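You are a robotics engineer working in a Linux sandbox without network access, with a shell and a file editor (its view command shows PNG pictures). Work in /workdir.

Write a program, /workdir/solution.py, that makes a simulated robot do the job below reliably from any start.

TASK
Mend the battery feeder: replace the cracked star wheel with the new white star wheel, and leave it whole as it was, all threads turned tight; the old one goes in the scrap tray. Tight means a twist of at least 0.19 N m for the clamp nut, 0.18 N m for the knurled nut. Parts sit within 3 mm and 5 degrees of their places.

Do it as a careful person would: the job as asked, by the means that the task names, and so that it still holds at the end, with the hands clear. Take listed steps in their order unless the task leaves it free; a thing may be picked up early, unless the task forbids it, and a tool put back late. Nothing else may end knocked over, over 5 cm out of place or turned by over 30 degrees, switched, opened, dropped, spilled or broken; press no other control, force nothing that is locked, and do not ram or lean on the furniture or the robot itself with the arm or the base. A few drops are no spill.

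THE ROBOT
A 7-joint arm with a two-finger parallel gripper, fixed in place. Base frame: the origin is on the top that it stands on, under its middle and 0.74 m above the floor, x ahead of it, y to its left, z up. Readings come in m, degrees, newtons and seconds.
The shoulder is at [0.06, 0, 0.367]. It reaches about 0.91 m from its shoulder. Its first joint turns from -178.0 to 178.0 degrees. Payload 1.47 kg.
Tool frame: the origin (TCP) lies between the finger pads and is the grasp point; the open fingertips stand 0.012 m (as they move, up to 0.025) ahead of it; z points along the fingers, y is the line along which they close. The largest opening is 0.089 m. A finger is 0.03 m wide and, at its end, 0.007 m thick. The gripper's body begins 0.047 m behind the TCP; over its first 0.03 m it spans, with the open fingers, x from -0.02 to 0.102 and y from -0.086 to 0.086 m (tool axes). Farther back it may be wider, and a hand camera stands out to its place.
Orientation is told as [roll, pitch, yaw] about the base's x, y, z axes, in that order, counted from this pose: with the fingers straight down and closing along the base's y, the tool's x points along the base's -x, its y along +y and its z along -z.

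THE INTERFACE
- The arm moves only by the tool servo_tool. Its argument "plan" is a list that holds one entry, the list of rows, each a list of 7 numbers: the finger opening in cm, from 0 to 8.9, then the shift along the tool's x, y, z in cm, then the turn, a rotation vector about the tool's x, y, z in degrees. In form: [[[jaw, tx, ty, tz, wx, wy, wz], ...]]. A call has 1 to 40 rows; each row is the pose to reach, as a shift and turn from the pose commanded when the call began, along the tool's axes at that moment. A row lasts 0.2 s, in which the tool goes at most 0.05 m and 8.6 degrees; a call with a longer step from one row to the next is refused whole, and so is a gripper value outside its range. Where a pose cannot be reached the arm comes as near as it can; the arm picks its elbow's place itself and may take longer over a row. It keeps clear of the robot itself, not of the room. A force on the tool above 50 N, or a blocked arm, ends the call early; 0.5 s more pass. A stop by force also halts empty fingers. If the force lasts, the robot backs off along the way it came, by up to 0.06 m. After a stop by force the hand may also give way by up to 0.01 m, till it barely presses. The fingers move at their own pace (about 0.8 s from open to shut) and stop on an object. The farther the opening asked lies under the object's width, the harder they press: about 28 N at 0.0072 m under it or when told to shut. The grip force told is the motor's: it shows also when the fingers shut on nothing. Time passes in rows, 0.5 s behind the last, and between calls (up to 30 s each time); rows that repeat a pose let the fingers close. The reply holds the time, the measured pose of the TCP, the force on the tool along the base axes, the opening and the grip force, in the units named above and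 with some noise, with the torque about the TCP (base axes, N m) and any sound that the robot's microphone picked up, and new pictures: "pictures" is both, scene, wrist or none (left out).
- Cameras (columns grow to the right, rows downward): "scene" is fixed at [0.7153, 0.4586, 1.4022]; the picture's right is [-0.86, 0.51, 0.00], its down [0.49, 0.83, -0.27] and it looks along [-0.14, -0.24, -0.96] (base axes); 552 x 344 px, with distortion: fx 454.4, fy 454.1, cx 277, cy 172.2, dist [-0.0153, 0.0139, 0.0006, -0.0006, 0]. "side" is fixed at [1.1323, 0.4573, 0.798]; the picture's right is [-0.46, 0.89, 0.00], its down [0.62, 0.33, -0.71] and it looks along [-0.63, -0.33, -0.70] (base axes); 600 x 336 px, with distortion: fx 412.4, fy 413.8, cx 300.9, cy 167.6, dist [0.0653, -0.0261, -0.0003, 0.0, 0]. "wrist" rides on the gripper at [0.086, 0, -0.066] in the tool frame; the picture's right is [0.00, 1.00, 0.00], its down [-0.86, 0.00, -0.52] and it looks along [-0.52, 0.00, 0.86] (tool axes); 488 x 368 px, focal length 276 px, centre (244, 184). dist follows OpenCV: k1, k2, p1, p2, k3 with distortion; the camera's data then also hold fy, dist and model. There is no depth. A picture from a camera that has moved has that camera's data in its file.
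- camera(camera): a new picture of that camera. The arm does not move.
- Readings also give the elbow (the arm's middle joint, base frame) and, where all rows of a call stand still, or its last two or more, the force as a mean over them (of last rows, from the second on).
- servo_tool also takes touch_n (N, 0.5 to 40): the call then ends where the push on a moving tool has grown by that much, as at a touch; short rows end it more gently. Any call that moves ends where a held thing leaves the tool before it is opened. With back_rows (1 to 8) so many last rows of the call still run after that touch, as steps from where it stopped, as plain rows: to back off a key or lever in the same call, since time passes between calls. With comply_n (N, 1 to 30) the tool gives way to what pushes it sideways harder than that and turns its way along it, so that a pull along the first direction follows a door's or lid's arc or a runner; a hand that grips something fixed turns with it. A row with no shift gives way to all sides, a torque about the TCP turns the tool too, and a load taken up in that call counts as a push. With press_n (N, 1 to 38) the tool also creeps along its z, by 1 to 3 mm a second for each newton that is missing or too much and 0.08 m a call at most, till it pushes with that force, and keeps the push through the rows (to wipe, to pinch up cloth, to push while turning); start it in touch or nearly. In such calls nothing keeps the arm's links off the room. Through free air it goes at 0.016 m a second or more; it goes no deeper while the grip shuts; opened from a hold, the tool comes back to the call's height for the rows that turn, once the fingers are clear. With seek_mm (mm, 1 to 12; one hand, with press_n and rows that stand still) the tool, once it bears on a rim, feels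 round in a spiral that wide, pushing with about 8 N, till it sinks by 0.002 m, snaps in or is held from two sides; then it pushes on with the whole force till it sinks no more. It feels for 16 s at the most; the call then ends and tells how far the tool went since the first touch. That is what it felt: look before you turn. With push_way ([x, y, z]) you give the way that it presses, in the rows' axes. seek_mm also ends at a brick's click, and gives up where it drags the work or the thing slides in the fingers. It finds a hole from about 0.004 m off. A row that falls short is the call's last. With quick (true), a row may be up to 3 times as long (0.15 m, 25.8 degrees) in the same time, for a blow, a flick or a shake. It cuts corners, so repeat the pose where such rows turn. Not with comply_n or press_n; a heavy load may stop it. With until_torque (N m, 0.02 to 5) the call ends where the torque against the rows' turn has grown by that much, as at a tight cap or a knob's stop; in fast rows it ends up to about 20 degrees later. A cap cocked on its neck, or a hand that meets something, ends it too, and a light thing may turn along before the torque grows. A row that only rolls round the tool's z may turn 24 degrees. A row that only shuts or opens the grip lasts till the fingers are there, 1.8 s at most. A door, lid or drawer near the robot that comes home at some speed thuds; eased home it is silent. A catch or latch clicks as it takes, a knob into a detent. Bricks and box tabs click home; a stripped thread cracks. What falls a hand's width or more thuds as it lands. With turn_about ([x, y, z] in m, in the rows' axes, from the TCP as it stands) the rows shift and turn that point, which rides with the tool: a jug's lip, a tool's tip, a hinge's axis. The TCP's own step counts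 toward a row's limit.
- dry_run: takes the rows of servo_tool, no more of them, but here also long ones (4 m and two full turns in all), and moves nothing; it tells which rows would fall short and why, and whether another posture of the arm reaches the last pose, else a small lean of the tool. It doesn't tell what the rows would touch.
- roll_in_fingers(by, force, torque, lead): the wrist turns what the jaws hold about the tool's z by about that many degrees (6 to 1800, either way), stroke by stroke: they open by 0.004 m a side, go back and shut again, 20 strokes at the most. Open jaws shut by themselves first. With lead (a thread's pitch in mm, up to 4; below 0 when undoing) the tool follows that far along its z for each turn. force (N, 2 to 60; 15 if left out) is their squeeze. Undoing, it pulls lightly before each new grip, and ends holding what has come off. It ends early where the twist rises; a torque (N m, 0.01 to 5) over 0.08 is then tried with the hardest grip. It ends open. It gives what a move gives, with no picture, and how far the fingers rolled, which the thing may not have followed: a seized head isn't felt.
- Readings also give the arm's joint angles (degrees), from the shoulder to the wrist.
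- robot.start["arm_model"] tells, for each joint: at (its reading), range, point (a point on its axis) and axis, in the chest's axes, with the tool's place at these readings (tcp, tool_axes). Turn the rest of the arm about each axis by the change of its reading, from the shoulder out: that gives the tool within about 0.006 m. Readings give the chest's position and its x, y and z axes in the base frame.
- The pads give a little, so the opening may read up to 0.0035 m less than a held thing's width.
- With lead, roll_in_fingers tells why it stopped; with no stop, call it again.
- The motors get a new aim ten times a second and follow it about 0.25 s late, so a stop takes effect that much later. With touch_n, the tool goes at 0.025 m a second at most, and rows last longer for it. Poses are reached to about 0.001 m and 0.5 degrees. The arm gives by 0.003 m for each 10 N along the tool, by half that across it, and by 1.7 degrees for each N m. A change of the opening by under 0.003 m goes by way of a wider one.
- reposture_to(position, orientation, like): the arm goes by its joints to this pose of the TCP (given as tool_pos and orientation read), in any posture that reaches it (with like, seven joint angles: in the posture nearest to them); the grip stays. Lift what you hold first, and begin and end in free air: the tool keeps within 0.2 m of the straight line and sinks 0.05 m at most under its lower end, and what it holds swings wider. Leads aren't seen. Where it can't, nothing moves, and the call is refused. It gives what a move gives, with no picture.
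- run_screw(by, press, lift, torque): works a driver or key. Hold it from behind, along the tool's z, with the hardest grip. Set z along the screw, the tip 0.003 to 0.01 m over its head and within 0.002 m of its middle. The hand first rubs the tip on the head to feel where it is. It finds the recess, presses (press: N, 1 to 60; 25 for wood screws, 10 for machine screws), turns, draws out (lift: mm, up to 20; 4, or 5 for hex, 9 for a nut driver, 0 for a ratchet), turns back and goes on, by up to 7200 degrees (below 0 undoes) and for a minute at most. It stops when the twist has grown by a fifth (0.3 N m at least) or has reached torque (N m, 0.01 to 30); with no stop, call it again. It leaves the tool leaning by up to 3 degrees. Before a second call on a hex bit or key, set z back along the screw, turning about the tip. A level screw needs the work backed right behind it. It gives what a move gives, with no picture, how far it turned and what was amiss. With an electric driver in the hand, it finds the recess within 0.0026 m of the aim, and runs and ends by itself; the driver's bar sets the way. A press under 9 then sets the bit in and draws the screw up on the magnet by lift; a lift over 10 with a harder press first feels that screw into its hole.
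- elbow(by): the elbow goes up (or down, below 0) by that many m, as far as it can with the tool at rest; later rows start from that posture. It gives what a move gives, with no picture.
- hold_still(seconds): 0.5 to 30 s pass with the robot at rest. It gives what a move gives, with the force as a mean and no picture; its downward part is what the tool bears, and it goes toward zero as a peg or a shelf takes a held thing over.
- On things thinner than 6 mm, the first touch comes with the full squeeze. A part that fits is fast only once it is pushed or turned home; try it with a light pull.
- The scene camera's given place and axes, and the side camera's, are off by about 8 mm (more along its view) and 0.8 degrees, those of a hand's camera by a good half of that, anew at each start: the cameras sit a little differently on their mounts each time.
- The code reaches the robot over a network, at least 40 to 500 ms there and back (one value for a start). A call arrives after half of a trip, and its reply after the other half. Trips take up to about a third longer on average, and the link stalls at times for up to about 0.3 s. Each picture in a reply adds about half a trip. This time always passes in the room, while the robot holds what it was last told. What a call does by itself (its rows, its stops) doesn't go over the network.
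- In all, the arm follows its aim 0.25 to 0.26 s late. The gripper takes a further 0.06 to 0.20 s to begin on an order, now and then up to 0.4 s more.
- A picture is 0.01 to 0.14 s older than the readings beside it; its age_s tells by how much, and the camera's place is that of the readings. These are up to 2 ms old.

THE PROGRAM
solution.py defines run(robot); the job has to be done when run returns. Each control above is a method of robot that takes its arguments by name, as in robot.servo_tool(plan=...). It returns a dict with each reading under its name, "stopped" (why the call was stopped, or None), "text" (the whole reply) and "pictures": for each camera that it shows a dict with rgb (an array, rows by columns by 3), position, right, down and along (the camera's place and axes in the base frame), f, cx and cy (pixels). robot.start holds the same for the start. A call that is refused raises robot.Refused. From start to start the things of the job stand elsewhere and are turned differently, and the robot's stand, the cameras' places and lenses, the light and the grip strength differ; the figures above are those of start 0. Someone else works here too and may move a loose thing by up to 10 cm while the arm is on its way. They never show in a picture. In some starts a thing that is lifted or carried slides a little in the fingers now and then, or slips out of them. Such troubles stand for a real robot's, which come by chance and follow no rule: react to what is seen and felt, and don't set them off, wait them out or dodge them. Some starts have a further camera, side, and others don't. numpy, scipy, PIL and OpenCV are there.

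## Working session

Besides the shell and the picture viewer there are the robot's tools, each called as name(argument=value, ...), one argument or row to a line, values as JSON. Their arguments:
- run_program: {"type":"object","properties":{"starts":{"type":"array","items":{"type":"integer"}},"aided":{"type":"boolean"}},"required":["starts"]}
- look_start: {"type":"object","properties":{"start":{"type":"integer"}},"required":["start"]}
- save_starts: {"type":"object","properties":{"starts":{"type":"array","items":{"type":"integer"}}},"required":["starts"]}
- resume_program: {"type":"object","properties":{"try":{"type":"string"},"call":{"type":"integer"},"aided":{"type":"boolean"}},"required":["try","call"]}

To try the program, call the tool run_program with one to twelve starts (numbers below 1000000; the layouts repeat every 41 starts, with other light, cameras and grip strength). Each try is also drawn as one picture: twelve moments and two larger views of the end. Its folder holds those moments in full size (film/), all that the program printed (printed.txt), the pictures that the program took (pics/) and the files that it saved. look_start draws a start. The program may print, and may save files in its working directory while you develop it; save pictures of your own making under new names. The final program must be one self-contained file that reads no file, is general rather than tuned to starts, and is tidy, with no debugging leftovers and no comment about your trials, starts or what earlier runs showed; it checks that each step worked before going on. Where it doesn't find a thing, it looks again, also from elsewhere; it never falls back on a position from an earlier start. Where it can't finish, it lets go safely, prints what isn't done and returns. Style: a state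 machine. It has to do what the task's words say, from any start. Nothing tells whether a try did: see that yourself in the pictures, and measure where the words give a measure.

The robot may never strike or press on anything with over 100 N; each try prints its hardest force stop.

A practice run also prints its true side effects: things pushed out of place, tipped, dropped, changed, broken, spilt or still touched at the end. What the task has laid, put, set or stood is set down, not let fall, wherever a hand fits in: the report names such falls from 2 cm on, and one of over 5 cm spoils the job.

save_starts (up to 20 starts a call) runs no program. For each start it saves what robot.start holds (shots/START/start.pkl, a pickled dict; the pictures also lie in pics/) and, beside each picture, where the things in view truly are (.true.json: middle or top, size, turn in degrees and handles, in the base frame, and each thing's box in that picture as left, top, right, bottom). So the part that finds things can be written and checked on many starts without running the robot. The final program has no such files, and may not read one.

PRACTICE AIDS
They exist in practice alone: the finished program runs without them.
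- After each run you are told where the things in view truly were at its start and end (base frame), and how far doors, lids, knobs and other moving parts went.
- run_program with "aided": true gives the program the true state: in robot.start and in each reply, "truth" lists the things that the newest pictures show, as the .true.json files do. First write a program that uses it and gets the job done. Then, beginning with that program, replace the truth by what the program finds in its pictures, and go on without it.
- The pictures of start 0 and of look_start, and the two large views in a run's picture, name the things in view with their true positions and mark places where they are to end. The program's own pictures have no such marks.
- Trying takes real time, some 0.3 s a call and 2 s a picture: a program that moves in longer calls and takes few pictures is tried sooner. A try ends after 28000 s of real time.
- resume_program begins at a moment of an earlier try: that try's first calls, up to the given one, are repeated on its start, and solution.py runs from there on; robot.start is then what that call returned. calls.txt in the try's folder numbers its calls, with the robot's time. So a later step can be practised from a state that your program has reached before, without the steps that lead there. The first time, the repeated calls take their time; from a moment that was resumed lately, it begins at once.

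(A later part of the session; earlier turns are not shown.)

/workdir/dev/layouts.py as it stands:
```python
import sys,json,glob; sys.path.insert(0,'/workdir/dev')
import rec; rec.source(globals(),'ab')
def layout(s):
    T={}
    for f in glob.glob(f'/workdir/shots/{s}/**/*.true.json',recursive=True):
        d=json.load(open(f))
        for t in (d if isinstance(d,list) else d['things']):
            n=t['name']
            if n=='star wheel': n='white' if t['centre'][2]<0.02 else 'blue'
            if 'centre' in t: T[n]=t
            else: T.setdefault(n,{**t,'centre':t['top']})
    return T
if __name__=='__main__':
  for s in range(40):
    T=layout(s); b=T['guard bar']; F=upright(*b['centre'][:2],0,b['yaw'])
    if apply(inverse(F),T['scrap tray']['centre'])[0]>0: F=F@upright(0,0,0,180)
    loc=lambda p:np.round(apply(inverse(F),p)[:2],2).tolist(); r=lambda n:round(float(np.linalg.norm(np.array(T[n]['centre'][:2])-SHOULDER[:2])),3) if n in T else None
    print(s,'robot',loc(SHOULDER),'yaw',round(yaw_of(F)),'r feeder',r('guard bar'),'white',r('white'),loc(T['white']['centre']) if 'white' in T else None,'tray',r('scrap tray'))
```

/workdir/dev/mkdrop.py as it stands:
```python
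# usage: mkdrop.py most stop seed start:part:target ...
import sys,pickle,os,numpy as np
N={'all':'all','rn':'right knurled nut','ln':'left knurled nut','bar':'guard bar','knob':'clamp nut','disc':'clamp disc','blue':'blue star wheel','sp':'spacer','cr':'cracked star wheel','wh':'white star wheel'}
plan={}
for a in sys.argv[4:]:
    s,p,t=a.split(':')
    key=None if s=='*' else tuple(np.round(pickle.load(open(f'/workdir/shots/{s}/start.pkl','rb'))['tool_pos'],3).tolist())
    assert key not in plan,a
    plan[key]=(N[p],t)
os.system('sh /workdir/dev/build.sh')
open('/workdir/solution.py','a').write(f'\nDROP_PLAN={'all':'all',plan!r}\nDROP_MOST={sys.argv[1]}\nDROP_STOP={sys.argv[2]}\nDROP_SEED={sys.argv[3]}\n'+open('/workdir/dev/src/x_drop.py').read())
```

```bash
cd /workdir && sed -n 1,330p dev/src/f_job.py
```

```text
# ---------------------------------------------------------------- the job

class State(Enum):
    SURVEY = auto()
    CHOOSE = auto()
    SEARCH = auto()
    UNSCREW = auto()
    PICK_UP = auto()
    PUT_DOWN = auto()
    FIT = auto()
    START_THREAD = auto()
    RUN_DOWN = auto()
    TIGHTEN = auto()
    INSPECT = auto()
    RECOVER = auto()
    GIVE_UP = auto()
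    DONE = auto()


class Job:
    """One method for each state; each returns the next state or raises Trouble."""
    STROKE = 150        # the last joint swings this far either way while turning a nut
    TIGHT = (0.29, 0.26, 0.23)    # N m, aimed at grip by grip; all have a margin over what is asked
    MOST_TROUBLES = 5   # with any one part

    def __init__(self, robot):
        self.robot, self.arm = robot, Arm(robot)
        self.bench = None
        self.part = self.target = self.in_hand = None
        self.stud = None
        self.lost = set()
        self.scrapped = False
        self.troubles = Counter()

    def run(self):
        state = State.SURVEY
        while state is not State.DONE:
            try:
                state = getattr(self, state.name.lower())()
            except (Trouble, self.robot.Refused) as trouble:
                self.note_trouble(trouble)
                state = State.RECOVER
            if self.troubles[self.part] > self.MOST_TROUBLES and state is not State.DONE:
                state = State.GIVE_UP

    def note_trouble(self, trouble):
        print(f"Trouble: {trouble}.")
        self.troubles[self.part] += 1

    # ------------------------------------------------------------ moving

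    def check(self):
        """Make sure that the last move ran to its end and that a held part is still there."""
        if self.in_hand is not None and not self.holding():
            raise Trouble(f"the {self.part.name} has left the fingers")
        if self.arm.stopped:
            raise Trouble(f"the arm was stopped: {self.arm.stopped}")

    def holding(self):
        return abs(self.arm.width - self.part.span) < 5 * MM and self.arm.reading["finger_force"] > 5

    def go(self, goal, step=0.04):
        for _ in range(2):
            self.arm.move(goal, step)
            self.check()
            if np.linalg.norm(self.arm.tool[:3, 3] - goal[:3, 3]) < 5 * MM:
                return
        raise Trouble("the arm falls short")

    def rise(self, by, step=0.04):
        self.go(shifted(self.arm.tool, by * UP), step)

    def ease(self, by):
        """Shift the tool slowly, and stop if it catches on something."""
        self.arm.move(shifted(self.arm.tool, by), 0.005, touch_n=14)
        self.check()

    def load(self):
        """Points on the underside of the held part, in the tool's frame."""
        if self.in_hand is None:
            return np.zeros((0, 3))
        return apply(self.in_hand, self.part.hull)

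    def headroom(self, goal, points):
        """How high both ends of a swing must be for the arm and for points on the tool to clear all."""
        path = self.arm.sweep(goal)
        levels = np.linspace(path[0][1][2, 3], path[-1][1][2, 3], len(path))
        riders = np.array([np.vstack([apply(forearm, FOREARM), apply(tool, points)]) - level * UP
                           for (forearm, tool), level in zip(path, levels)])
        ceiling = self.bench.ceiling(riders) if self.bench else Bench.LEAFLET_TOP + 0.02
        return float(np.max(ceiling - riders[..., 2]))

    def travel(self, goal, opening=None):
        """Go up, across and down to a pose, clear of all that stands on the table."""
        arm = self.arm
        arm.raise_elbow()
        points = np.vstack([hand_points(max(arm.width, opening or 0)), self.load()])
        hover = goal
        for _ in range(3):
            height = self.headroom(hover, points)
            hover = shifted(goal, max(0.0, height - goal[2, 3]) * UP)
            if arm.tool[2, 3] < height - 4 * MM:
                self.rise(height - arm.tool[2, 3])
        arm.swing(hover)
        self.check()
        if opening is not None:
            arm.jaw = opening
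        if np.linalg.norm(arm.tool[:3, 3] - goal[:3, 3]) > 3 * MM:
            self.go(goal, 0.025)

    def settle(self, goal):
        """Take out what is left of the arm's error at this pose."""
        for _ in range(3):
            error = inverse(self.arm.tool) @ goal
            if np.linalg.norm(error[:3, 3]) < 0.45 * MM and np.linalg.norm(turn_of(error)) < 0.5:
                return
            self.arm.move(goal)
            self.check()

    def reach_down(self, goal):
        """Bring the open fingers down round a part, feeling for anything in the way."""
        self.go(shifted(goal, 0.026 * UP), 0.02)
        self.arm.move(shifted(goal, 0.004 * UP), 0.005, touch_n=6)
        self.check()
        self.settle(goal)

    def foot(self):
        """The height of the held part's foot."""
        return (self.arm.tool @ self.in_hand)[2, 3]

    def feel_down(self, z, force):
        """Lower the held part till it touches something or its foot is at z."""
        self.arm.move(shifted(self.arm.tool, (z - self.foot()) * UP), 0.003, touch_n=force)
        if not self.holding():
            self.check()

    def easiest(self, places, in_hand, maps, wrist=None):
        """Of these poses of the part, the one that suits the hand best, and its effort."""
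        def effort(place):
            tool = place @ inverse(in_hand)
            turn = wrist_angle(tool) - (wrist_angle(self.arm.tool) if wrist is None else wrist)
            return self.bench.effort(tool, self.part.opening, maps) + abs(turn) / (400 if wrist is None else 10)
        return min(((place, effort(place)) for place in places), key=lambda option: option[1])

    # ------------------------------------------------------------ gripping

    def close_on(self, place):
        """Shut the fingers on the part at this pose."""
        part = self.part
        self.arm.set_jaw(0.0)
        if not self.holding():
            self.arm.set_jaw(part.opening)
            raise Trouble(f"the fingers did not get the {part.name}")
        self.in_hand = inverse(self.arm.tool) @ place
        self.in_hand[1, 3] = 0.0

    def let_go(self):
        self.bench.places[self.part] = self.arm.tool @ self.in_hand
        self.in_hand = None
        self.arm.set_jaw(self.part.opening)

    def look_at_held(self):
        """Measure how the part lies in the fingers. Returns the view, or None if it cannot tell."""
        view = self.arm.look()
        self.check()
        seen = self.bench.held(view, self.part, self.in_hand)
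        if seen is None:
            return None
        self.in_hand = seen
        return view

    def destinations(self, kind):
        """The poses that the part may be given on its seat, in the tray or on the table."""
        part, bench = self.part, self.bench
        if kind == "seat":
            place, step = bench.feeder @ part.seat, 15 if part.pitch or not part.period else part.period
        elif kind == "tray":
            tray = bench.places[TRAY]
            reach = gap(tray, pose(SHOULDER))
            reach += np.clip(np.clip(reach, 0.235, 0.815) - reach, -0.01, 0.01)
            place, step = upright(*polar(reach, azimuth(tray[:3, 3])), TRAY_FLOOR), 15
        else:
            if not bench.has_spot(part):
                bench.choose_spot(part)
            place, step = bench.spots[part], 180 if part is BAR else 15
        return [place @ upright(0, 0, 0, yaw) for yaw in range(0, 360, step)]

    def plan_grip(self):
        """The grip that serves both where the part is and where it goes."""
        part, bench = self.part, self.bench
        place, maps = bench.places[part], bench.maps(part)
        tilts = (8,) if part is BAR else (0, 12, -12, 22, -22, 32, 42)
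        yaws = range(0, 360, 180 if part is BAR else 15)
        for self.target in dict.fromkeys((self.target, "table")):
            places = self.destinations(self.target)
            best, least, there = None, np.inf, {}
            for tilt, yaw in product(tilts, yaws):
                if abs(tilt) / 12 > least or tilt and part.pitch and self.target == "seat":
                    continue
                grip, kind = part.grip(yaw, tilt), (tilt, yaw % (360 // len(places)))
                effort = self.easiest([place], inverse(grip), maps)[1] + abs(tilt) / 12
                if effort < least and kind not in there:
                    there[kind] = self.easiest(places, inverse(grip), maps)[1]
                if effort + there.get(kind, 0) < least:
                    best, least = grip, effort + there[kind]
            if best is not None:
                return best
        raise Trouble(f"the hand has no room to grip the {part.name}")

    # ------------------------------------------------------------ looking

    def rough_feeder(self):
        """The feeder's rough pose, from any camera; the arm moves aside if it hides the bar."""
        pictures = self.robot.start["pictures"]
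        names = sorted(pictures, key=lambda name: name == "wrist")
        for swing in (None, 0, 50, -50, 90, -90):
            if swing is not None:
                self.travel(hand_at(*polar(0.42, swing), 0.42, 120))
                pictures = {name: self.robot.camera(camera=name)["pictures"][name] for name in names}
            for name in names:
                feeder = yellow_bar(View(pictures[name]))
                if feeder is not None:
                    return feeder
        raise Trouble("the feeder is not to be seen")

    def circle(self, centre, z, aside):
        """Views of a place from four sides; aside sets the hand off so that it shifts as it turns."""
        arm, views = self.arm, []
        across = upright(0, 0, 0, azimuth(centre))[:2, 1]
        for wrist in sorted((-135, -45, 45, 135), reverse=arm.joints[6] > 0):
            x, y = centre - np.sign(wrist) * aside * across
            goal = hand_at(x, y, z, wrist)
            if aside:
                self.travel(goal, WIDEST)
            elif views:
                arm.roll(wrist - wrist_angle(arm.tool))
                self.check()
            else:
                self.go(goal)
            views.append(arm.look())
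        return views

    def vantages(self, centre):
        """Poses from which the hand camera overlooks a place, the handiest first."""
        maps, poses = self.bench.maps(), []
        for wrist, z in product((-150, -90, -30, 30, 90, 150), (0.24, 0.33)):
            place = centre + 0.07 * hand_at(*centre, z, wrist)[:2, 0] - SHOULDER[:2]
            reach = np.linalg.norm(place)
            tool = hand_at(*(SHOULDER[:2] + place * np.clip(reach, 0.3, 0.62) / reach), z, wrist)
            sight = apply(inverse(tool), (*centre, 0)) - (0.086, 0, -0.066)
            off = np.hypot(np.degrees(np.arctan2(-sight[0], sight[2])) - 25,
                           np.degrees(np.arctan2(sight[1], np.hypot(sight[0], sight[2]))))
            if self.bench.effort(tool, WIDEST, maps) < 2 and all(wrist != other[1] for other in poses):
                poses.append((off + abs(wrist - wrist_angle(self.arm.tool)) / 15, wrist, tool))
        return [tool for _, _, tool in sorted(poses, key=lambda option: option[0])]

    def find(self, thing):
        """Look for a thing round its last place, from several sides, then all over the table."""
        bench = self.bench
        last = bench.places.get(thing, bench.feeder)[:2, 3]
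        around = [bench.to_base(np.array(place)) for place in ((0.25, 0), (-0.25, 0), (0, -0.1), (0, 0.15))]
        for centre, looks in [(last, 3)] + [(place, 2) for place in around]:
            for tool in self.vantages(centre)[:looks]:
                self.travel(tool, WIDEST)
                place = bench.spot(self.arm.look(), thing, centre, 0.25)
                if place is not None:
                    bench.note(thing, place)
                    return
        raise Trouble(f"the {thing.name} is not to be seen")

    # ------------------------------------------------------------ states

    def survey(self):
        """Find the feeder, calibrate the hand camera on it and map the table."""
        arm = self.arm
        rough = self.rough_feeder()
        high = self.circle(rough[:2, 3], 0.33, 0.07)
        sightings = [trace for trace in (sight_feeder(view, rough, 0.06) for view in high) if trace]
        if len(sightings) < 2:
            raise Trouble("the hand camera does not make the feeder out")
        arm.mount, feeder, _ = calibrate(sightings, rough)
        self.go(hand_at(*feeder[:2, 3], 0.33, wrist_angle(arm.tool)))
        views = high + self.circle(feeder[:2, 3], 0.2, 0.0)
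        for view in views:
            view.set_mount(arm.mount)
        sightings = [trace for trace in (sight_feeder(view, feeder, 0) for view in views) if trace]
        arm.mount, feeder, miss = calibrate(sightings, feeder)
        if len(sightings) < 6 or miss > 0.7:
            raise Trouble("the views of the feeder do not agree")
        for view in views:
            view.set_mount(arm.mount)
        bench = Bench(feeder, high)
        for thing in (TRAY, WHITE):
            seen = (bench.spot(view, thing, feeder[:2, 3], 0.45) for view in high)
            place = next((place for place in seen if place is not None), None)
            if place is None:
                self.lost.add(thing)
            else:
                bench.note(thing, place)
        bench.map_fixtures()
        for part in (BAR, BLUE, DISC, KNOB, SPACER, RIGHT_NUT, LEFT_NUT):
            bench.choose_spot(part)
        self.bench = bench
        return State.CHOOSE

    def choose(self):
        """Pick the next step from where the parts are."""
        bench = self.bench
        if self.lost:
            return State.SEARCH
        if not self.scrapped:
            stripping = CRACKED in bench.fitted
            self.part = next(part for part in TAKE_OFF if part in bench.fitted) if stripping else CRACKED
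            self.target = "tray" if self.part is CRACKED else "table"
            if self.part is CRACKED:
                self.find(TRAY)
            return State.UNSCREW if self.part.pitch else State.PICK_UP
        self.part = next((part for part in PUT_ON if part not in bench.fitted), None)
        self.target = "seat"
        return State.INSPECT if self.part is None else State.PICK_UP

    def search(self):
        thing = next(iter(self.lost))
        self.find(thing)
        self.lost.remove(thing)
        return State.CHOOSE

    def unscrew(self):
```

```bash
cd /workdir && sed -n '331,$p' dev/src/f_job.py
```

```text
        """Turn a nut off its stud, stroke by stroke, till a light pull lifts it."""
        part, arm, bench = self.part, self.arm, self.bench
        seat = bench.feeder @ part.seat
        z = (seat @ part.grip(0))[2, 3]
        self.travel(hand_at(*seat[:2, 3], z + 0.05, self.STROKE), part.opening)
        view = arm.look()
        place = bench.seated(view, part)
        if place is None:
            raise Trouble(f"the {part.name} is not on its seat")
        seat = bench.feeder_in(view) @ part.seat
        self.reach_down(hand_at(*seat[:2, 3], z, self.STROKE))
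        in_hand = inverse(arm.tool) @ seat
        in_hand[:2, 3] = 0.0
        swing = 2 * self.STROKE
        lead = part.pitch * swing / 360
        for stroke in range(1, 15):
            arm.jaw = 0.0
            arm.roll(-swing, -lead, wait=1)
            self.check()
            if abs(arm.width - part.span) > 4 * MM:
                raise Trouble(f"the fingers did not get the {part.name}")
            if stroke > 4 and not self.resists_pull():
                self.in_hand = in_hand
                bench.fitted.remove(part)
                del bench.places[part]
                self.rise(0.012, 0.006)
                return State.PUT_DOWN
            self.swing_open(self.STROKE, z + min(0.9 * lead * stroke, 7 * MM))
        raise Trouble(f"the {part.name} does not come off")

    def swing_open(self, wrist, z):
        """Open the fingers round a nut and turn the last joint to this angle, ending at height z."""
        arm = self.arm
        arm.jaw = self.part.span + 10 * MM
        arm.roll(wrist - arm.joints[6], arm.tool[2, 3] - z, wait=1)
        self.check()

    def resists_pull(self, slack=0.0):
        """Pull lightly on the gripped nut; if its thread holds it, go back."""
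        arm, pull = self.arm, 4.4 * MM
        arm.send([(0, 0, -pull - slack, 0, 0, 0)] * 4)
        holds = arm.reading.get("mean force", arm.reading["contact_force"])[2] < -3
        if holds:
            arm.send([(0, 0, pull, 0, 0, 0)])
        return holds

    def pick_up(self):
        """Look at the part from right above it, grip it and lift it clear."""
        part, arm, bench = self.part, self.arm, self.bench
        for _ in range(4):
            grip, before = self.plan_grip(), bench.places[part]
            self.travel(shifted(before @ grip, 0.06 * UP), part.opening)
            view = arm.look()
            if part in bench.fitted:
                place = bench.seated(view, part)
            else:
                place = bench.spot(view, part, before[:2, 3], 0.13, before[2, 3])
            if place is None:
                self.lost.add(part)
                raise Trouble(f"the {part.name} is not where it was")
            if part in bench.fitted:
                place = upright(*place[:2, 3], part.seat[2, 3], yaw_of(place))
            bench.note(part, place)
            place = bench.places[part]
            if part.pitch or not part.period:
                grip = upright(0, 0, 0, yaw_of(before) - yaw_of(place)) @ grip
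            if gap(place, before) < 8 * MM and abs(wrap(hand_yaw(place @ grip) - hand_yaw(arm.tool))) < 8:
                break
        else:
            raise Trouble(f"the {part.name} does not stay put")
        self.reach_down(place @ grip)
        self.close_on(place)
        del bench.places[part]
        if part in bench.fitted:
            bench.fitted.remove(part)
            self.ease((part.stud_top - self.foot() + 4 * MM) * UP)
        else:
            bench.spots[part] = place
            self.ease(0.025 * UP)
            self.draw_out()
        return State.FIT if self.target == "seat" else State.PUT_DOWN

    def draw_out(self):
        """Draw the held part out from under the robot's mounting plate, if it reaches under it."""
        corners = STAND[0].outline
        offsets = apply(self.arm.tool, self.load())[:, :2] - corners.mean(0)
        beyond = np.abs(offsets) - np.ptp(corners, axis=0) / 2
        if beyond.max(1).min() < 3 * MM:
            axis = beyond.mean(0).argmax()
            self.ease(np.eye(3)[axis] * np.copysign(6 * MM - beyond[:, axis].min(), offsets[:, axis].mean()))

    def put_down(self):
        """Set the held part down, in the tray or at its spot on the table."""
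        part, arm, bench = self.part, self.arm, self.bench
        place, effort = self.easiest(self.destinations(self.target), self.in_hand, bench.maps())
        if not np.isfinite(effort):
            self.target = "table"
            bench.choose_spot(part)
            raise Trouble(f"the hand has no room to set the {part.name} down")
        self.travel(shifted(place @ inverse(self.in_hand), 0.045 * UP))
        yaw = hand_yaw(arm.tool)
        measured = self.look_at_held() is not None
        place = place @ upright(0, 0, 0, yaw - hand_yaw(place @ inverse(self.in_hand)))
        self.go(shifted(place @ inverse(self.in_hand), 0.038 * UP))
        self.feel_down(place[2, 3] - 6 * MM, 3.5)
        if not measured:
            self.feel_down(place[2, 3] - 6 * MM, 7)
        elif self.foot() > place[2, 3] + 5 * MM:
            self.rise(0.03, 0.01)
            bench.block(place, part.radius)
            self.target = "table"
            bench.choose_spot(part)
            raise Trouble(f"something is in the way of the {part.name}")
        self.let_go()
        bench.spots.pop(part, None)
        bench.places[part] = upright(*bench.places[part][:2, 3], place[2, 3], yaw_of(bench.places[part]))
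        self.rise(0.06, 0.02)
        seen = bench.spot(arm.look(), part, place[:2, 3], 0.03, place[2, 3])
        if seen is None:
            self.lost.add(part)
            raise Trouble(f"the {part.name} is not where it was set down")
        bench.note(part, seen)
        self.scrapped |= self.target == "tray"
        return State.CHOOSE

    def fit(self):
        """Line the held part up over its stud and lower it."""
        part, arm, bench = self.part, self.arm, self.bench
        places = self.destinations("seat")
        seat, effort = self.easiest(places, self.in_hand, bench.maps(), -self.STROKE if part.pitch else None)
        lift = (part.stud_top - seat[2, 3]) * UP
        self.travel(shifted(seat @ inverse(self.in_hand), lift + 0.012 * UP))
        view = self.look_at_held()
        if view is None or not self.fit_to_use():
            self.target = "table"
            return State.PUT_DOWN
        seat = bench.feeder_in(view, [(part.shape, view.tool @ self.in_hand)]) @ inverse(bench.feeder) @ seat
        if part.pitch or not part.period:
            seat = seat @ upright(0, 0, 0, hand_yaw(arm.tool) - hand_yaw(seat @ inverse(self.in_hand)))
        home = seat @ inverse(self.in_hand)
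        self.go(shifted(home, lift + 7 * MM * UP), 0.004)
        self.settle(shifted(home, lift + 3 * MM * UP))
        self.stud = seat[:2, 3]
        if part.pitch:
            self.feel_down(seat[2, 3], 4)
            return State.START_THREAD
        self.feel_down(seat[2, 3] - 4 * MM, 9)
        for _ in range(2):
            if self.foot() < seat[2, 3] + 1.5 * MM:
                break
            arm.rest(3, press_n=8, seek_mm=3, push_way=(-arm.tool[2, :3]).tolist())
            self.feel_down(seat[2, 3] - 4 * MM, 9)
        if self.foot() > seat[2, 3] + 1.5 * MM:
            raise Trouble(f"the {part.name} does not go on")
        self.let_go()
        return self.confirm_seated()

    def fit_to_use(self):
        """Whether the held part lies well enough in the fingers to be fitted as it is."""
        lean = 180 - lean_of(self.in_hand)
        if self.part.pitch:
            return lean < 2.5 and np.linalg.norm(self.in_hand[:2, 3]) < 2.5 * MM
        return True

    def confirm_seated(self):
        part, bench = self.part, self.bench
        bench.places[part] = bench.feeder @ part.seat
        self.rise(0.06, 0.02)
        if bench.seated(self.arm.look(), part) is None:
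            self.lost.add(part)
            raise Trouble(f"the {part.name} does not show on its seat")
        bench.fitted.add(part)
        bench.spots.pop(part, None)
        return State.CHOOSE

    def start_thread(self):
        """Give the nut its first turn under a light push, and try the thread by a pull."""
        part, arm = self.part, self.arm
        swing, press = 2 * self.STROKE, 2 * MM
        arm.send([(0, 0, press, 0, 0, 0)])
        arm.roll(swing, part.pitch * swing / 360, rate=8.2, until_torque=0.12,
                 turn_about=self.in_hand[:3, 3].tolist())
        self.check()
        if not self.resists_pull(press):
            raise Trouble(f"the {part.name} has not caught its thread")
        self.let_go()
        self.settle(hand(*self.stud, arm.tool[2, 3], hand_yaw(arm.tool)))
        return State.RUN_DOWN

    def run_down(self):
        """Turn the nut on, stroke by stroke, till the twist rises."""
        part, arm = self.part, self.arm
        swing = 2 * self.STROKE
        lead = part.pitch * swing / 360
        z, lowest = arm.tool[2, 3], (part.seat @ part.grip(0))[2, 3]
        for _ in range(12):
            self.swing_open(-self.STROKE, max(z, lowest))
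            arm.jaw = 0.0
            arm.roll(swing, lead, wait=1, until_torque=0.1)
            if abs(arm.width - part.span) > 4 * MM:
                raise Trouble(f"the fingers did not get the {part.name}")
            if arm.stopped:
                return State.TIGHTEN
            z -= 0.9 * lead
        raise Trouble(f"the {part.name} does not come down to its seat")

    def tighten(self):
        """Turn on in small steps till the twist is high enough at two of them running."""
        part, arm = self.part, self.arm
        for enough in self.TIGHT:
            self.swing_open(-30, (part.seat @ part.grip(0))[2, 3] + 0.5 * MM)
            idle = arm.twist
            arm.set_jaw(0.0)
            idle = (idle + arm.twist) / 3
            twists = [0.0]
            while arm.joints[6] < 60:
                arm.roll(6 if twists[-1] < 0.07 else 3)
                self.check()
                twists.append(arm.twist - idle)
                if np.mean(twists[-2:]) > enough or twists[-1] > enough + 0.12:
                    arm.set_jaw(part.opening)
                    return self.confirm_seated()
            if np.mean(twists[-5:]) < 0.06 and max(twists) < 0.15:
                self.note_trouble(f"the {part.name} is not down yet")
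                return State.RUN_DOWN
        raise Trouble(f"the {part.name} does not come tight")

    def inspect(self):
        """Make sure that the cracked wheel is still in the tray, and leave the hand clear."""
        bench = self.bench
        self.part = CRACKED
        self.find(TRAY)
        tray = bench.places[TRAY]
        if bench.spot(self.arm.look(), CRACKED, tray[:2, 3], 0.04, TRAY_FLOOR) is None:
            self.scrapped = False
            self.lost.add(CRACKED)
            raise Trouble("the cracked star wheel does not show in the tray")
        self.rise(max(0.0, 0.3 - self.arm.tool[2, 3]))
        print("The feeder is mended and the cracked star wheel is in the scrap tray.")
        return State.DONE

    def recover(self):
        """Get the hand clear and go on from what it holds."""
        arm, part, bench = self.arm, self.part, self.bench
        if bench is None:
            return State.SURVEY
        if self.in_hand is not None and not self.holding():
            bench.places[part] = upright(*(arm.tool @ self.in_hand)[:2, 3])
            self.in_hand = None
            self.lost.add(part)
        if self.in_hand is None:
            arm.set_jaw(part.opening)
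            self.rise(0.05, 0.01)
            return State.CHOOSE
        on_stud = gap(arm.tool @ self.in_hand, bench.feeder @ part.seat) < 0.01
        self.ease(max(0.01, on_stud * (part.stud_top + 5 * MM - self.foot())) * UP)
        self.target = "table"
        return State.PUT_DOWN

    def give_up(self):
        """Set down whatever is held, clear the hand and tell what is left to do."""
        arm, bench = self.arm, self.bench
        if self.in_hand is not None and self.holding():
            self.target = "table"
            with suppress(Trouble, self.robot.Refused):
                self.put_down()
        with suppress(Trouble, self.robot.Refused):
            if self.in_hand is not None:
                if self.holding():
                    self.feel_down(-6 * MM, 4)
                self.let_go()
            self.ease(0.06 * UP)
            self.rise(max(0.0, 0.25 - arm.tool[2, 3]))
        left = [] if self.scrapped else ["the cracked star wheel is not in the scrap tray"]
        left += [f"the {part.name} is not in place" for part in PUT_ON if bench and part not in bench.fitted]
        print(f"Not done: {'; '.join(left) or 'the last check'}.")
        return State.DONE


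def run(robot):
    Job(robot).run()
```

```bash
cd /workdir && sed -i "s/DROP_PLAN={'all':'all',plan!r}/DROP_PLAN={plan!r}/" dev/mkdrop.py && python3 dev/mkdrop.py 99 1 0 '*:all:table tray' && tail -50 solution.py | head -12; ls; ls runs 2>/dev/null | tail; cat dev/rec.py dev/calls.py dev/showmap.py dev/evalsurvey.py dev/ed.py dev/mont.py
```

```text
    job.bench = B; job.part = T.get(d['part']); job.target = d['target']; job.in_hand = d['in_hand']; job.stud = d['stud']
    job.lost = {T[n] for n in d['lost']}; job.scrapped = d['scrapped']; job.arm.mount = d['mount']; job.arm.jaw = d['jaw']
    return State[d['state'].upper()]

DROP_PLAN={None: ('all', 'table tray')}
DROP_MOST=99
DROP_STOP=1
DROP_SEED=0


# ---- practice: let a part fall in mid-carry
_travel = Job.travel; _swing = Arm.swing; _D = dict(n=0, job=None, rng=None, end=False)
dev
pics
runs
shots
solution.py
start0
v
018_start24
018_start38
018_start6
018_start7
019_start0
019_start1
019_start21
019_start3
019_start4
019_start5
import pickle,cv2,numpy as np,glob,sys,os
def log(run):
    out=[]
    with open(f'/workdir/runs/{run}/log.pkl','rb') as f:
        while True:
            try: n,kw,r=pickle.load(f)
            except EOFError: return out
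            for p in r['pictures'].values(): p['rgb']=cv2.imdecode(p['rgb'],-1)
            out.append((n,kw,r))
def runs(prefix): return sorted((os.path.basename(d) for d in glob.glob(f'/workdir/runs/{prefix}_start*')),key=lambda s:int(s.split('start')[1]))
def source(g,files='abcdef'):
    src=''.join(open(f).read() for f in sorted(glob.glob(f'/workdir/dev/src/[{files}]_*.py')))
    open('/tmp/src_all.py','w').write(src)
    exec(compile(src,'/tmp/src_all.py','exec'),g)
import sys; sys.path.insert(0,'/workdir/dev')
from rec import *
L=log(sys.argv[1])
for i in range(int(sys.argv[2]),min(len(L),int(sys.argv[3])+1)):
    n,kw,r=L[i]
    if 'plan' not in kw: print(i,n,kw); continue
    p=kw['plan'][0]
    extra=[l for l in r['text'].split('\n') if ':' not in l or l.split(':')[0] not in ('time','tool_pos','orientation','contact_force','wrist_torque','width','finger_force','joint angles','elbow','chest position','chest axes','mean force',"joints allow a turn about the tool's z of")]
    print(i,len(p),np.round(p[-1],1).tolist(),r['time'],r['tool_pos'],r['orientation'],r['contact_force'],r['width'],[round(j) for j in r['joint angles']],round(r['elbow'][2],2),' '.join(extra)[:110])
import sys,pickle,zlib; sys.path.insert(0,'/workdir/dev')
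from evalsurvey import *
TH={t.name:t for t in TAKE_OFF+[WHITE,TRAY]}
def states(run):
    S=[]
    try:
        with open(f'/workdir/runs/{run}/states.pkl','rb') as f:
            while True: S.append(pickle.load(f))
    except EOFError: return S
def bench_at(run,call):
    s=[s for s in states(run) if s['call']<=call and 'feeder' in s][-1]
    B=Bench.__new__(Bench); B.feeder=s['feeder']; B.table_tint=s['tint']; B.local=level_grid((0,0),B.HALF*B.CELL,B.CELL)
    B.places={TH[n]:p for n,p in s['places'].items()}; B.spots={TH[n]:p for n,p in s['spots'].items()}; B.fitted={TH[n] for n in s['fitted']}
    B.table,B.fixtures=pickle.loads(zlib.decompress(s['maps']))
    return B,s
if __name__=='__main__':
    run,call=sys.argv[1],int(sys.argv[2]); L=rec.log(run); B,s=bench_at(run,call); im=picture(B)
    for c in B.cells(apply(tool_of(L[call][2]),hand_points(L[call][2]['width']))): im[len(im)-1-(c[1]-70),c[0]]=(255,0,255)
    V=[v for i,v in views(L) if i<=call][-1]
    mont([im[60:,80:-80].repeat(2,0).repeat(2,1),V.rgb[...,::-1].astype(np.uint8)],'v/m.png',2,1.2)
import sys,time; sys.path.insert(0,'/workdir/dev')
import rec; rec.source(globals())
from mont import mont
def tool_of(r):
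    a=Arm.__new__(Arm); a.reading=r; return a.tool
def views(L,upto=10**9):
    return [(i,View(r['pictures']['wrist'],tool_of(r),r['width'])) for i,(n,kw,r) in enumerate(L[:upto]) if n=='servo_tool' and 'wrist' in r['pictures']]
def survey(L):
    V=[v for _,v in views(L,40)][:8]
    rough=next(r for r in (yellow_bar(View(L[0][2]['pictures'][n])) for n in L[0][2]['pictures']) if r is not None)
    S=[sight_feeder(v,rough,.06) for v in V[:4]]; M,F,m=calibrate([s for s in S if s],rough)
    for v in V: v.set_mount(M)
    S=[sight_feeder(v,F,0) for v in V]; M,F,m=calibrate([s for s in S if s],F)
    for v in V: v.set_mount(M)
    return M,F,V
def picture(B):
    H=B.heights(); im=np.dstack([B.table*90]*3).astype(np.uint8); im[H>0]=cv2.applyColorMap(np.clip(H*800,0,255).astype(np.uint8),2)[H>0]
    im[B.relief([(p.shape,s) for p,s in B.spots.items()])>0]=(255,255,255)
    r=np.linalg.norm(B.to_base(B.local)-SHOULDER[:2],axis=2); im[abs(r-.68)<.002]=(0,255,0); im[abs(r-.27)<.002]=(0,255,0)
    return im[70:-20][::-1].copy()
if __name__=='__main__':
  ims=[]
  for run in sys.argv[1:]:
    L=rec.log(run); M,F,V=survey(L); B=Bench(F,V[:4])
    for th in (TRAY,WHITE):
        for v in V[:4]:
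            p=B.spot(v,th,F[:2,3],.45)
            if p is not None: B.note(th,p); break
    B.map_fixtures()
    try:
        for part in (BAR,BLUE,DISC,KNOB,SPACER,RIGHT_NUT,LEFT_NUT): B.choose_spot(part)
    except Trouble as e: print(run,e)
    ims.append(picture(B))
  mont(ims,'v/m.png',3,1.2)
def edit(p,pairs):
    p='/workdir/dev/src/'+p
    s=open(p).read()
    for a,b in pairs:
        if isinstance(a,tuple):
            assert s.count(a[0])==1,(s.count(a[0]),a[0])
            i=s.index(a[0]); j=s.index(a[1],i) if a[1] else len(s); s=s[:i]+b+s[j:]
        else:
            assert s.count(a)==1,(s.count(a),a)
            s=s.replace(a,b)
    open(p,'w').write(s)
import sys,cv2,numpy as np
def mont(files,out,cols=2,scale=2.0):
    ims=[cv2.imread(f) if isinstance(f,str) else f for f in files]
    ims=[cv2.resize(i,None,fx=scale,fy=scale,interpolation=cv2.INTER_CUBIC) for i in ims]
    h=max(i.shape[0] for i in ims);w=max(i.shape[1] for i in ims)
    rows=(len(ims)+cols-1)//cols
    M=np.zeros((rows*h,cols*w,3),np.uint8)
    for k,i in enumerate(ims): M[k//cols*h:k//cols*h+i.shape[0],k%cols*w:k%cols*w+i.shape[1]]=i
    cv2.imwrite(out,M)
if __name__=='__main__':
    mont(sys.argv[4:],sys.argv[1],int(sys.argv[2]),float(sys.argv[3]))
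```

run_program(
  starts=[22,23,25,27,28,29],
  aided=true,
)

```text
start 22: the program ran to its end; ended at 448 s after 221 calls; force stops 0; side effects: feeder worn was dropped, not set down; picture: runs/020_start22/film.png
truly, at the start (base frame, m): star wheel middle [0.297, 0.324, 0.011], turned -113.0 degrees; star wheel middle [0.55, 0.28, 0.069], turned 180.0 degrees; clamp disc middle [0.55, 0.28, 0.085], turned 180.0 degrees; guard bar middle [0.55, 0.28, 0.12], turned 180.0 degrees; knurled nut middle [0.652, 0.28, 0.134], turned -180.0 degrees; knurled nut middle [0.448, 0.28, 0.134], turned 180.0 degrees; cracked star wheel middle [0.55, 0.28, 0.031], turned 180.0 degrees; scrap tray top [0.84, 0.2, 0.004], turned -180.0 degrees; leaflet middle [0.565, -0.079, 0.133], turned 179.0 degrees
truly, at the end (base frame, m): star wheel middle [0.297, 0.324, 0.011], turned -113.0 degrees; spacer ring middle [0.701, 0.156, 0.018], turned 15.0 degrees; star wheel middle [0.595, 0.151, 0.019], turned -152.0 degrees; clamp disc middle [0.467, 0.047, 0.005], turned 37.0 degrees; guard bar middle [0.547, 0.388, 0.005], turned 176.0 degrees; clamp nut middle [0.503, 0.035, 0.011], turned -85.0 degrees; knurled nut middle [0.673, 0.175, 0.012], turned 88.0 degrees; knurled nut middle [-0.024, 0.438, 0.013], turned 57.0 degrees; cracked star wheel middle [0.563, 0.393, 0.022], turned 134.0 degrees; scrap tray top [0.841, 0.2, 0.004], turned -180.0 degrees; scrap tray middle [0.841, 0.2, 0.018], turned -180.0 degrees; leaflet middle [0.565, -0.081, 0.133], turned 179.0 degrees

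start 23: the program ran to its end; ended at 213 s after 117 calls; force stops 0; side effects: none; picture: runs/020_start23/film.png
truly, at the start (base frame, m): star wheel middle [0.026, 0.36, 0.011], turned -90.0 degrees; star wheel middle [0.226, 0.481, 0.069], turned -135.0 degrees; clamp disc middle [0.226, 0.481, 0.085], turned -135.0 degrees; guard bar middle [0.226, 0.481, 0.12], turned -135.0 degrees; clamp nut middle [0.226, 0.481, 0.102], turned -135.0 degrees; knurled nut middle [0.298, 0.553, 0.134], turned -135.0 degrees; knurled nut middle [0.154, 0.409, 0.134], turned -135.0 degrees; cracked star wheel middle [0.226, 0.481, 0.031], turned -135.0 degrees; scrap tray top [0.488, 0.63, 0.004], turned -135.0 degrees
truly, at the end (base frame, m): star wheel middle [0.026, 0.36, 0.011], turned -90.0 degrees; star wheel middle [0.226, 0.481, 0.069], turned -135.0 degrees; clamp disc middle [0.226, 0.481, 0.085], turned -135.0 degrees; guard bar middle [0.226, 0.481, 0.12], turned -135.0 degrees; knurled nut middle [0.298, 0.553, 0.134], turned -135.0 degrees; knurled nut middle [0.154, 0.409, 0.134], turned -135.0 degrees; cracked star wheel middle [0.226, 0.481, 0.031], turned -135.0 degrees; scrap tray top [0.488, 0.63, 0.004], turned -135.0 degrees; leaflet middle [0.37, 0.271, 0.133], turned -139.0 degrees; scrap tray middle [0.488, 0.63, 0.018], turned -135.0 degrees
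[17] Trouble: there is no room to put the blue star wheel down.
[36] Trouble: there is no room to put the blue star wheel down.
[55] Trouble: there is no room to put the blue star wheel down.
[74] Trouble: there is no room to put the blue star wheel down.
[93] Trouble: there is no room to put the blue star wheel down.
[112] Trouble: there is no room to put the blue star wheel down.
[117] Not done: the cracked star wheel is not in the scrap tray.

start 25: the program ran to its end; ended at 451 s after 203 calls; force stops 0; side effects: none; picture: runs/020_start25/film.png
truly, at the start (base frame, m): star wheel middle [0.246, 0.284, 0.011], turned 90.0 degrees; star wheel middle [0.45, 0.18, 0.069], turned 180.0 degrees; clamp disc middle [0.45, 0.18, 0.085], turned 180.0 degrees; guard bar middle [0.45, 0.18, 0.12], turned 180.0 degrees; clamp nut middle [0.45, 0.18, 0.102], turned 180.0 degrees; knurled nut middle [0.552, 0.18, 0.134], turned 180.0 degrees; knurled nut middle [0.348, 0.18, 0.134], turned 180.0 degrees; cracked star wheel middle [0.45, 0.18, 0.031], turned 180.0 degrees; scrap tray top [0.74, 0.1, 0.004], turned 180.0 degrees; leaflet middle [0.498, -0.139, 0.133], turned 178.0 degrees
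truly, at the end (base frame, m): star wheel middle [0.246, 0.284, 0.011], turned 90.0 degrees; spacer ring middle [0.423, 0.141, 0.038], turned -176.0 degrees; star wheel middle [0.512, 0.23, 0.036], turned -140.0 degrees; clamp disc middle [0.539, 0.095, 0.014], turned -127.0 degrees; guard bar middle [0.456, 0.33, 0.005], turned 173.0 degrees; clamp nut middle [0.556, -0.014, 0.011], turned -109.0 degrees; knurled nut middle [0.803, 0.052, 0.017], turned 111.0 degrees; knurled nut middle [0.321, 0.319, 0.01], turned -124.0 degrees; cracked star wheel middle [0.45, 0.18, 0.032], turned 180.0 degrees; scrap tray top [0.741, 0.1, 0.004], turned -180.0 degrees; leaflet middle [0.498, -0.139, 0.133], turned 178.0 degrees; scrap tray middle [0.741, 0.1, 0.018], turned -180.0 degrees
[201] Trouble: the cracked star wheel is not where it was.

start 27: the program ran to its end; ended at 544 s after 261 calls; force stops 0; side effects: none; picture: runs/020_start27/film.png
truly, at the start (base frame, m): star wheel middle [0.162, 0.299, 0.011], turned -109.0 degrees; star wheel middle [0.297, 0.481, 0.069], turned -135.0 degrees; clamp disc middle [0.297, 0.481, 0.085], turned -135.0 degrees; guard bar middle [0.297, 0.481, 0.12], turned -135.0 degrees; knurled nut middle [0.369, 0.553, 0.134], turned -135.0 degrees; knurled nut middle [0.225, 0.409, 0.134], turned -135.0 degrees; cracked star wheel middle [0.297, 0.481, 0.031], turned -135.0 degrees; scrap tray top [0.558, 0.63, 0.004], turned -135.0 degrees
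truly, at the end (base frame, m): star wheel middle [0.162, 0.299, 0.011], turned -109.0 degrees; spacer ring middle [0.26, 0.465, 0.036], turned -153.0 degrees; star wheel middle [0.402, 0.455, 0.028], turned -120.0 degrees; clamp disc middle [0.363, 0.39, 0.005], turned -133.0 degrees; guard bar middle [0.216, 0.552, 0.012], turned -129.0 degrees; clamp nut middle [0.313, 0.213, 0.018], turned -10.0 degrees; knurled nut middle [0.538, 0.465, 0.013], turned 39.0 degrees; knurled nut middle [0.4, 0.288, 0.013], turned -23.0 degrees; cracked star wheel middle [0.297, 0.481, 0.031], turned -136.0 degrees; scrap tray top [0.559, 0.63, 0.004], turned -135.0 degrees; leaflet middle [0.563, 0.266, 0.133], turned -147.0 degrees; scrap tray middle [0.559, 0.63, 0.018], turned -135.0 degrees
[206] Trouble: the arm was stopped: stopped in row 5: the force on the tool changed by as much as was asked; the com
[216] Trouble: the arm was stopped: stopped in row 5: the force on the tool changed by as much as was asked; the com
[226] Trouble: the arm was stopped: stopped in row 5: the force on the tool changed by as much as was asked; the com
[236] Trouble: the arm was stopped: stopped in row 6: the force on the tool changed by as much as was asked; the com
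[246] Trouble: the arm was stopped: stopped in row 5: the force on the tool changed by as much as was asked; the com
[256] Trouble: the arm was stopped: stopped in row 5: the force on the tool changed by as much as was asked; the com
[261] Not done: the cracked star wheel is not in the scrap tray; the white star wheel is not in place; the spacer is

start 28: the program ran to its end; ended at 263 s after 114 calls; force stops 0; side effects: feeder nut0 on the floor; picture: runs/020_start28/film.png
truly, at the start (base frame, m): star wheel middle [0.018, 0.321, 0.011], turned -13.0 degrees; star wheel middle [0.226, 0.481, 0.069], turned -135.0 degrees; clamp disc middle [0.226, 0.481, 0.085], turned -135.0 degrees; guard bar middle [0.226, 0.481, 0.12], turned -135.0 degrees; knurled nut middle [0.298, 0.553, 0.134], turned -135.0 degrees; knurled nut middle [0.154, 0.409, 0.134], turned -135.0 degrees; cracked star wheel middle [0.226, 0.481, 0.031], turned -135.0 degrees; scrap tray top [0.488, 0.63, 0.004], turned -135.0 degrees; leaflet middle [0.487, 0.234, 0.133], turned -134.0 degrees
truly, at the end (base frame, m): star wheel middle [0.018, 0.321, 0.011], turned -13.0 degrees; star wheel middle [0.226, 0.481, 0.069], turned -135.0 degrees; clamp disc middle [0.226, 0.481, 0.085], turned -135.0 degrees; guard bar middle [0.226, 0.481, 0.12], turned -135.0 degrees; knurled nut middle [0.144, 0.304, 0.01], turned 90.0 degrees; cracked star wheel middle [0.226, 0.481, 0.031], turned -135.0 degrees; scrap tray top [0.488, 0.63, 0.004], turned -135.0 degrees; scrap tray middle [0.488, 0.63, 0.018], turned -135.0 degrees
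[97] Trouble: the arm falls short.
[100] Trouble: the arm falls short.
[103] Trouble: the arm falls short.
[106] Trouble: the arm falls short.
[109] Trouble: the arm falls short.
[114] Not done: the cracked star wheel is not in the scrap tray; the white star wheel is not in place; the left knur

start 29: the program ran to its end; ended at 474 s after 220 calls; force stops 0; side effects: feeder worn was dropped, not set down; picture: runs/020_start29/film.png
truly, at the start (base frame, m): star wheel middle [0.049, 0.355, 0.011], turned -114.0 degrees; star wheel middle [0.191, 0.587, 0.069], turned -135.0 degrees; clamp disc middle [0.191, 0.587, 0.085], turned -135.0 degrees; guard bar middle [0.191, 0.587, 0.12], turned -135.0 degrees; knurled nut middle [0.263, 0.659, 0.134], turned -135.0 degrees; knurled nut middle [0.119, 0.515, 0.134], turned -135.0 degrees; cracked star wheel middle [0.191, 0.587, 0.031], turned -135.0 degrees; scrap tray top [0.452, 0.736, 0.004], turned -135.0 degrees
truly, at the end (base frame, m): star wheel middle [0.049, 0.355, 0.011], turned -114.0 degrees; spacer ring middle [0.176, 0.488, 0.022], turned -139.0 degrees; star wheel middle [0.306, 0.512, 0.018], turned -132.0 degrees; clamp disc middle [0.223, 0.463, 0.005], turned -144.0 degrees; guard bar middle [0.114, 0.662, 0.015], turned -147.0 degrees; clamp nut middle [0.091, 0.568, 0.025], turned 85.0 degrees; knurled nut middle [0.379, 0.623, 0.011], turned 71.0 degrees; knurled nut middle [-0.007, 0.538, 0.01], turned 80.0 degrees; cracked star wheel middle [0.391, 0.564, 0.023], turned 46.0 degrees; scrap tray top [0.454, 0.737, 0.004], turned -134.0 degrees; scrap tray middle [0.454, 0.737, 0.018], turned -134.0 degrees; leaflet middle [0.409, 0.298, 0.133], turned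 -145.0 degrees
```

```bash
cd /workdir && cat dev/evalplan.py; tail -25 runs/020_start28/trace.txt; python3 dev/calls.py 020_start28 84 104
```

```text
# offline check of the planner on the survey logs / true layouts
import sys,time,pickle,zlib; sys.path.insert(0,'dev')
import rec; rec.source(globals())
from layouts import layout
for s in range(int(sys.argv[1]),40,2):
    T=layout(s); b=T['guard bar']; F=upright(*b['centre'][:2],0,b['yaw'])
    if apply(inverse(F),T['scrap tray']['centre'])[0]>0: F=F@upright(0,0,0,180)
    B=Bench.__new__(Bench); B.feeder=F; B.local=level_grid((0,0),B.HALF*B.CELL,B.CELL)
    x,y=B.local[...,0],B.local[...,1]
    B.table=(y>-0.22)&(y<0.48)&~((abs(x)<0.19)&(y>0.14)); B.places={p:F@p.seat for p in TAKE_OFF}; B.fitted=set(TAKE_OFF); B.spots={}
    B.places[TRAY]=upright(*T['scrap tray']['centre'][:2],0,b['yaw']); B.places[WHITE]=upright(*T['white']['centre'][:2],0,T['white']['yaw'])
    B.fixtures=np.zeros(B.table.shape,np.float32); B.map_fixtures()
    st=pickle.load(open(f'/workdir/shots/{s}/start.pkl','rb'))
    J=Job(type('R',(),{'start':st})); J.bench=B; t0=time.time()
    for part in (BAR, BLUE, DISC, KNOB, SPACER, RIGHT_NUT, LEFT_NUT): B.choose_spot(part)
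    out=[]
    for part,target in [(p,'tray' if p is CRACKED else 'table') for p in TAKE_OFF]+[(p,'seat') for p in PUT_ON]:
        J.part,J.target=part,target
        g=J.plan_grip(); tilt=np.degrees(np.arcsin(g[2,0]))
        e0=B.effort(B.places[part]@g,part.opening,B.maps(part))
        pl,e=J.easiest(J.destinations(J.target),inverse(g),B.maps(part)); B.places[part]=pl
        if (abs(tilt)>1 and part is not BAR) or J.target!=target or max(e,e0)>2: out.append(f'{part.name[:7]}>{J.target} t{tilt:.0f} e{e0:.1f}/{e:.1f}')
    print(s,round(time.time()-t0,1),out)
[57 143s] UNSCREW left knurled nut table
[59 151s]   seated left knurled nut [-0.0, -0.2, 0.1] y0.0 l0.0 sup 0.89
[59 151s]   feeder_in [-0.1, 0.1, 0.0] y0.0 l0.0 sup 0.91
[75 197s]   resists_pull True
[79 208s]   resists_pull True
[83 219s]   resists_pull True
[86 229s]   resists_pull False
[87 231s] PUT_DOWN left knurled nut table
[90 237s]   sound: ['heard: thud']
[91 240s]   sound: ['heard: thud, thud']
[91 240s] DROPPED left knurled nut at [-197.7, -75.8, 181.9] y19.4 l179.8
[94 240s] PRINT dropped left knurled nut
[94 240s] PRINT Trouble: the left knurled nut has left the fingers.
[94 240s] RECOVER left knurled nut table
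[97 246s] PRINT Trouble: the arm falls short.
[97 246s] RECOVER left knurled nut table
[100 249s] PRINT Trouble: the arm falls short.
[100 249s] RECOVER left knurled nut table
[103 253s] PRINT Trouble: the arm falls short.
[103 253s] RECOVER left knurled nut table
[106 256s] PRINT Trouble: the arm falls short.
[106 256s] RECOVER left knurled nut table
[109 259s] PRINT Trouble: the arm falls short.
[112 259s] GIVE_UP left knurled nut table
[114 263s] PRINT Not done: the cracked star wheel is not in the scrap tray; the white star wheel is not in place; the left knurled nut is not in place; the right knurled nut is not in place.
84 14 [3.8, 0.0, 0.0, -0.1, 0.0, 0.0, 300.2] 223.6 [0.3002, 0.5537, 0.1592] [0.2, -0.1, 124.4] [0.4, -0.3, 0.0] 0.0383 [63, 37, 4, 94, -3, 50, 124] 0.57 
85 14 [0.0, 0.0, 0.0, -0.1, 0.0, 0.0, -300.0] 227.6 [0.2984, 0.5532, 0.1604] [0.2, 0.3, 64.9] [-3.2, -0.3, -0.1] 0.0267 [24, 55, 58, 91, -50, 64, -150] 0.51 
86 4 [0.0, 0.0, 0.0, -0.4, 0.0, 0.0, 0.0] 229.2 [0.2996, 0.5543, 0.1638] [0.0, 0.3, 64.4] [0.0, 0.3, -0.4] 0.0264 [24, 54, 58, 90, -50, 64, -150] 0.51 
87 4 [0.0, 0.0, 0.0, -1.2, 0.0, -0.0, -0.0] 230.7 [0.2996, 0.5541, 0.1767] [0.0, 0.2, 64.4] [0.1, -0.3, -0.2] 0.0264 [24, 53, 59, 90, -49, 66, -150] 0.52 
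88 elbow {'by': 0.2}
89 2 [0.0, 0.0, 0.0, -0.6, 0.0, 0.0, 0.0] 233.8 [0.2994, 0.5534, 0.1818] [0.0, 0.3, 64.4] [-1.2, 0.2, -0.5] 0.0264 [59, 35, 9, 93, -6, 53, -174] 0.58 
90 13 [4.2, -12.4, 4.4, -0.1, 0.0, 0.0, 0.0] 236.6 [0.3128, 0.6746, 0.1821] [0.1, 0.2, 64.3] [0.9, 0.4, 0.0] 0.0423 [67, 72, 9, 28, -8, 81, -173] 0.41 out of reach, approached as far as the arm can: row 8 (row 8: joint 7 at its end (1 is at the shoulder); short
91 10 [0.0, 0.0, 0.0, 0.0, 0.0, 0.0, 0.0] 239.8 [0.3129, 0.6744, 0.1819] [0.1, 0.2, 64.3] [-0.2, 0.8, 0.5] 0.0 [67, 72, 9, 28, -8, 81, -173] 0.41 heard: thud, thud
92 camera {'camera': 'scene'}
93 camera {'camera': 'wrist'}
94 camera {'camera': 'side'}
95 1 [4.2, 0.0, 0.0, 0.0, 0.0, 0.0, 0.0] 242.8 [0.3129, 0.6744, 0.1818] [0.1, 0.2, 64.3] [-1.3, -0.2, 0.4] 0.042 [67, 72, 9, 28, -8, 81, -173] 0.41 
96 7 [4.2, 0.0, 0.0, -5.0, 0.0, -0.0, -0.0] 244.6 [0.3113, 0.6723, 0.2143] [0.1, 0.0, 64.3] [0.3, -0.4, 0.5] 0.042 [68, 73, 8, 21, -8, 87, -173] 0.4 out of reach, approached as far as the arm can: row 5 (row 5: joint 7 at its end (1 is at the shoulder); short
97 3 [4.2, -0.3, -0.1, -1.8, 0.0, 0.2, 0.0] 245.6 [0.3111, 0.672, 0.2177] [0.1, 0.0, 64.3] [-0.8, 0.1, -0.1] 0.042 [68, 72, 8, 22, -8, 87, -173] 0.41 out of reach, approached as far as the arm can: row 1 (row 1: joint 7 at its end (1 is at the shoulder); short
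98 1 [4.2, 0.0, 0.0, 0.0, 0.0, 0.0, 0.0] 246.6 [0.3111, 0.6722, 0.2186] [0.1, 0.0, 64.3] [0.1, -0.8, 1.0] 0.042 [68, 72, 8, 22, -8, 87, -173] 0.41 
99 7 [4.2, -0.0, 0.0, -5.0, 0.0, 0.0, 0.0] 248.0 [0.3097, 0.6693, 0.2356] [0.1, 0.0, 64.3] [0.3, 1.1, 0.3] 0.042 [68, 70, 8, 22, -8, 88, -173] 0.42 out of reach, approached as far as the arm can: row 3 (row 3: joint 7 at its end (1 is at the shoulder); short
100 5 [4.2, -0.3, 0.0, -3.3, 0.0, 0.0, 0.0] 249.1 [0.3087, 0.6687, 0.2406] [0.1, 0.0, 64.4] [-0.4, -0.5, -0.5] 0.042 [68, 70, 8, 22, -8, 88, -173] 0.42 out of reach, approached as far as the arm can: row 1 (row 1: joint 7 at its end (1 is at the shoulder); short
101 1 [4.2, 0.0, 0.0, 0.0, 0.0, 0.0, 0.0] 250.2 [0.3091, 0.6685, 0.241] [0.1, 0.0, 64.3] [0.2, -0.2, 0.0] 0.042 [68, 70, 8, 22, -8, 88, -173] 0.42 
102 6 [4.2, 0.0, 0.0, -5.0, 0.0, 0.0, 0.0] 251.4 [0.3084, 0.6666, 0.2503] [0.1, 0.0, 64.4] [0.7, -0.7, -0.7] 0.042 [68, 70, 8, 20, -8, 90, -173] 0.42 out of reach, approached as far as the arm can: row 2 (row 2: joint 7 at its end (1 is at the shoulder); short
103 6 [4.2, -0.2, 0.0, -4.1, 0.0, -0.0, 0.1] 252.8 [0.3068, 0.6645, 0.2653] [0.0, -0.1, 64.3] [0.0, 0.0, -0.4] 0.042 [69, 65, 4, 27, -4, 88, -174] 0.44 out of reach, approached as far as the arm can: row 3 (row 3: joint 7 at its end (1 is at the shoulder); short
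104 1 [4.2, 0.0, 0.0, 0.0, 0.0, 0.0, 0.0] 253.8 [0.3066, 0.6653, 0.2656] [0.0, -0.3, 64.3] [-0.5, 1.3, -0.5] 0.042 [69, 66, 4, 25, -4, 89, -174] 0.44 
```

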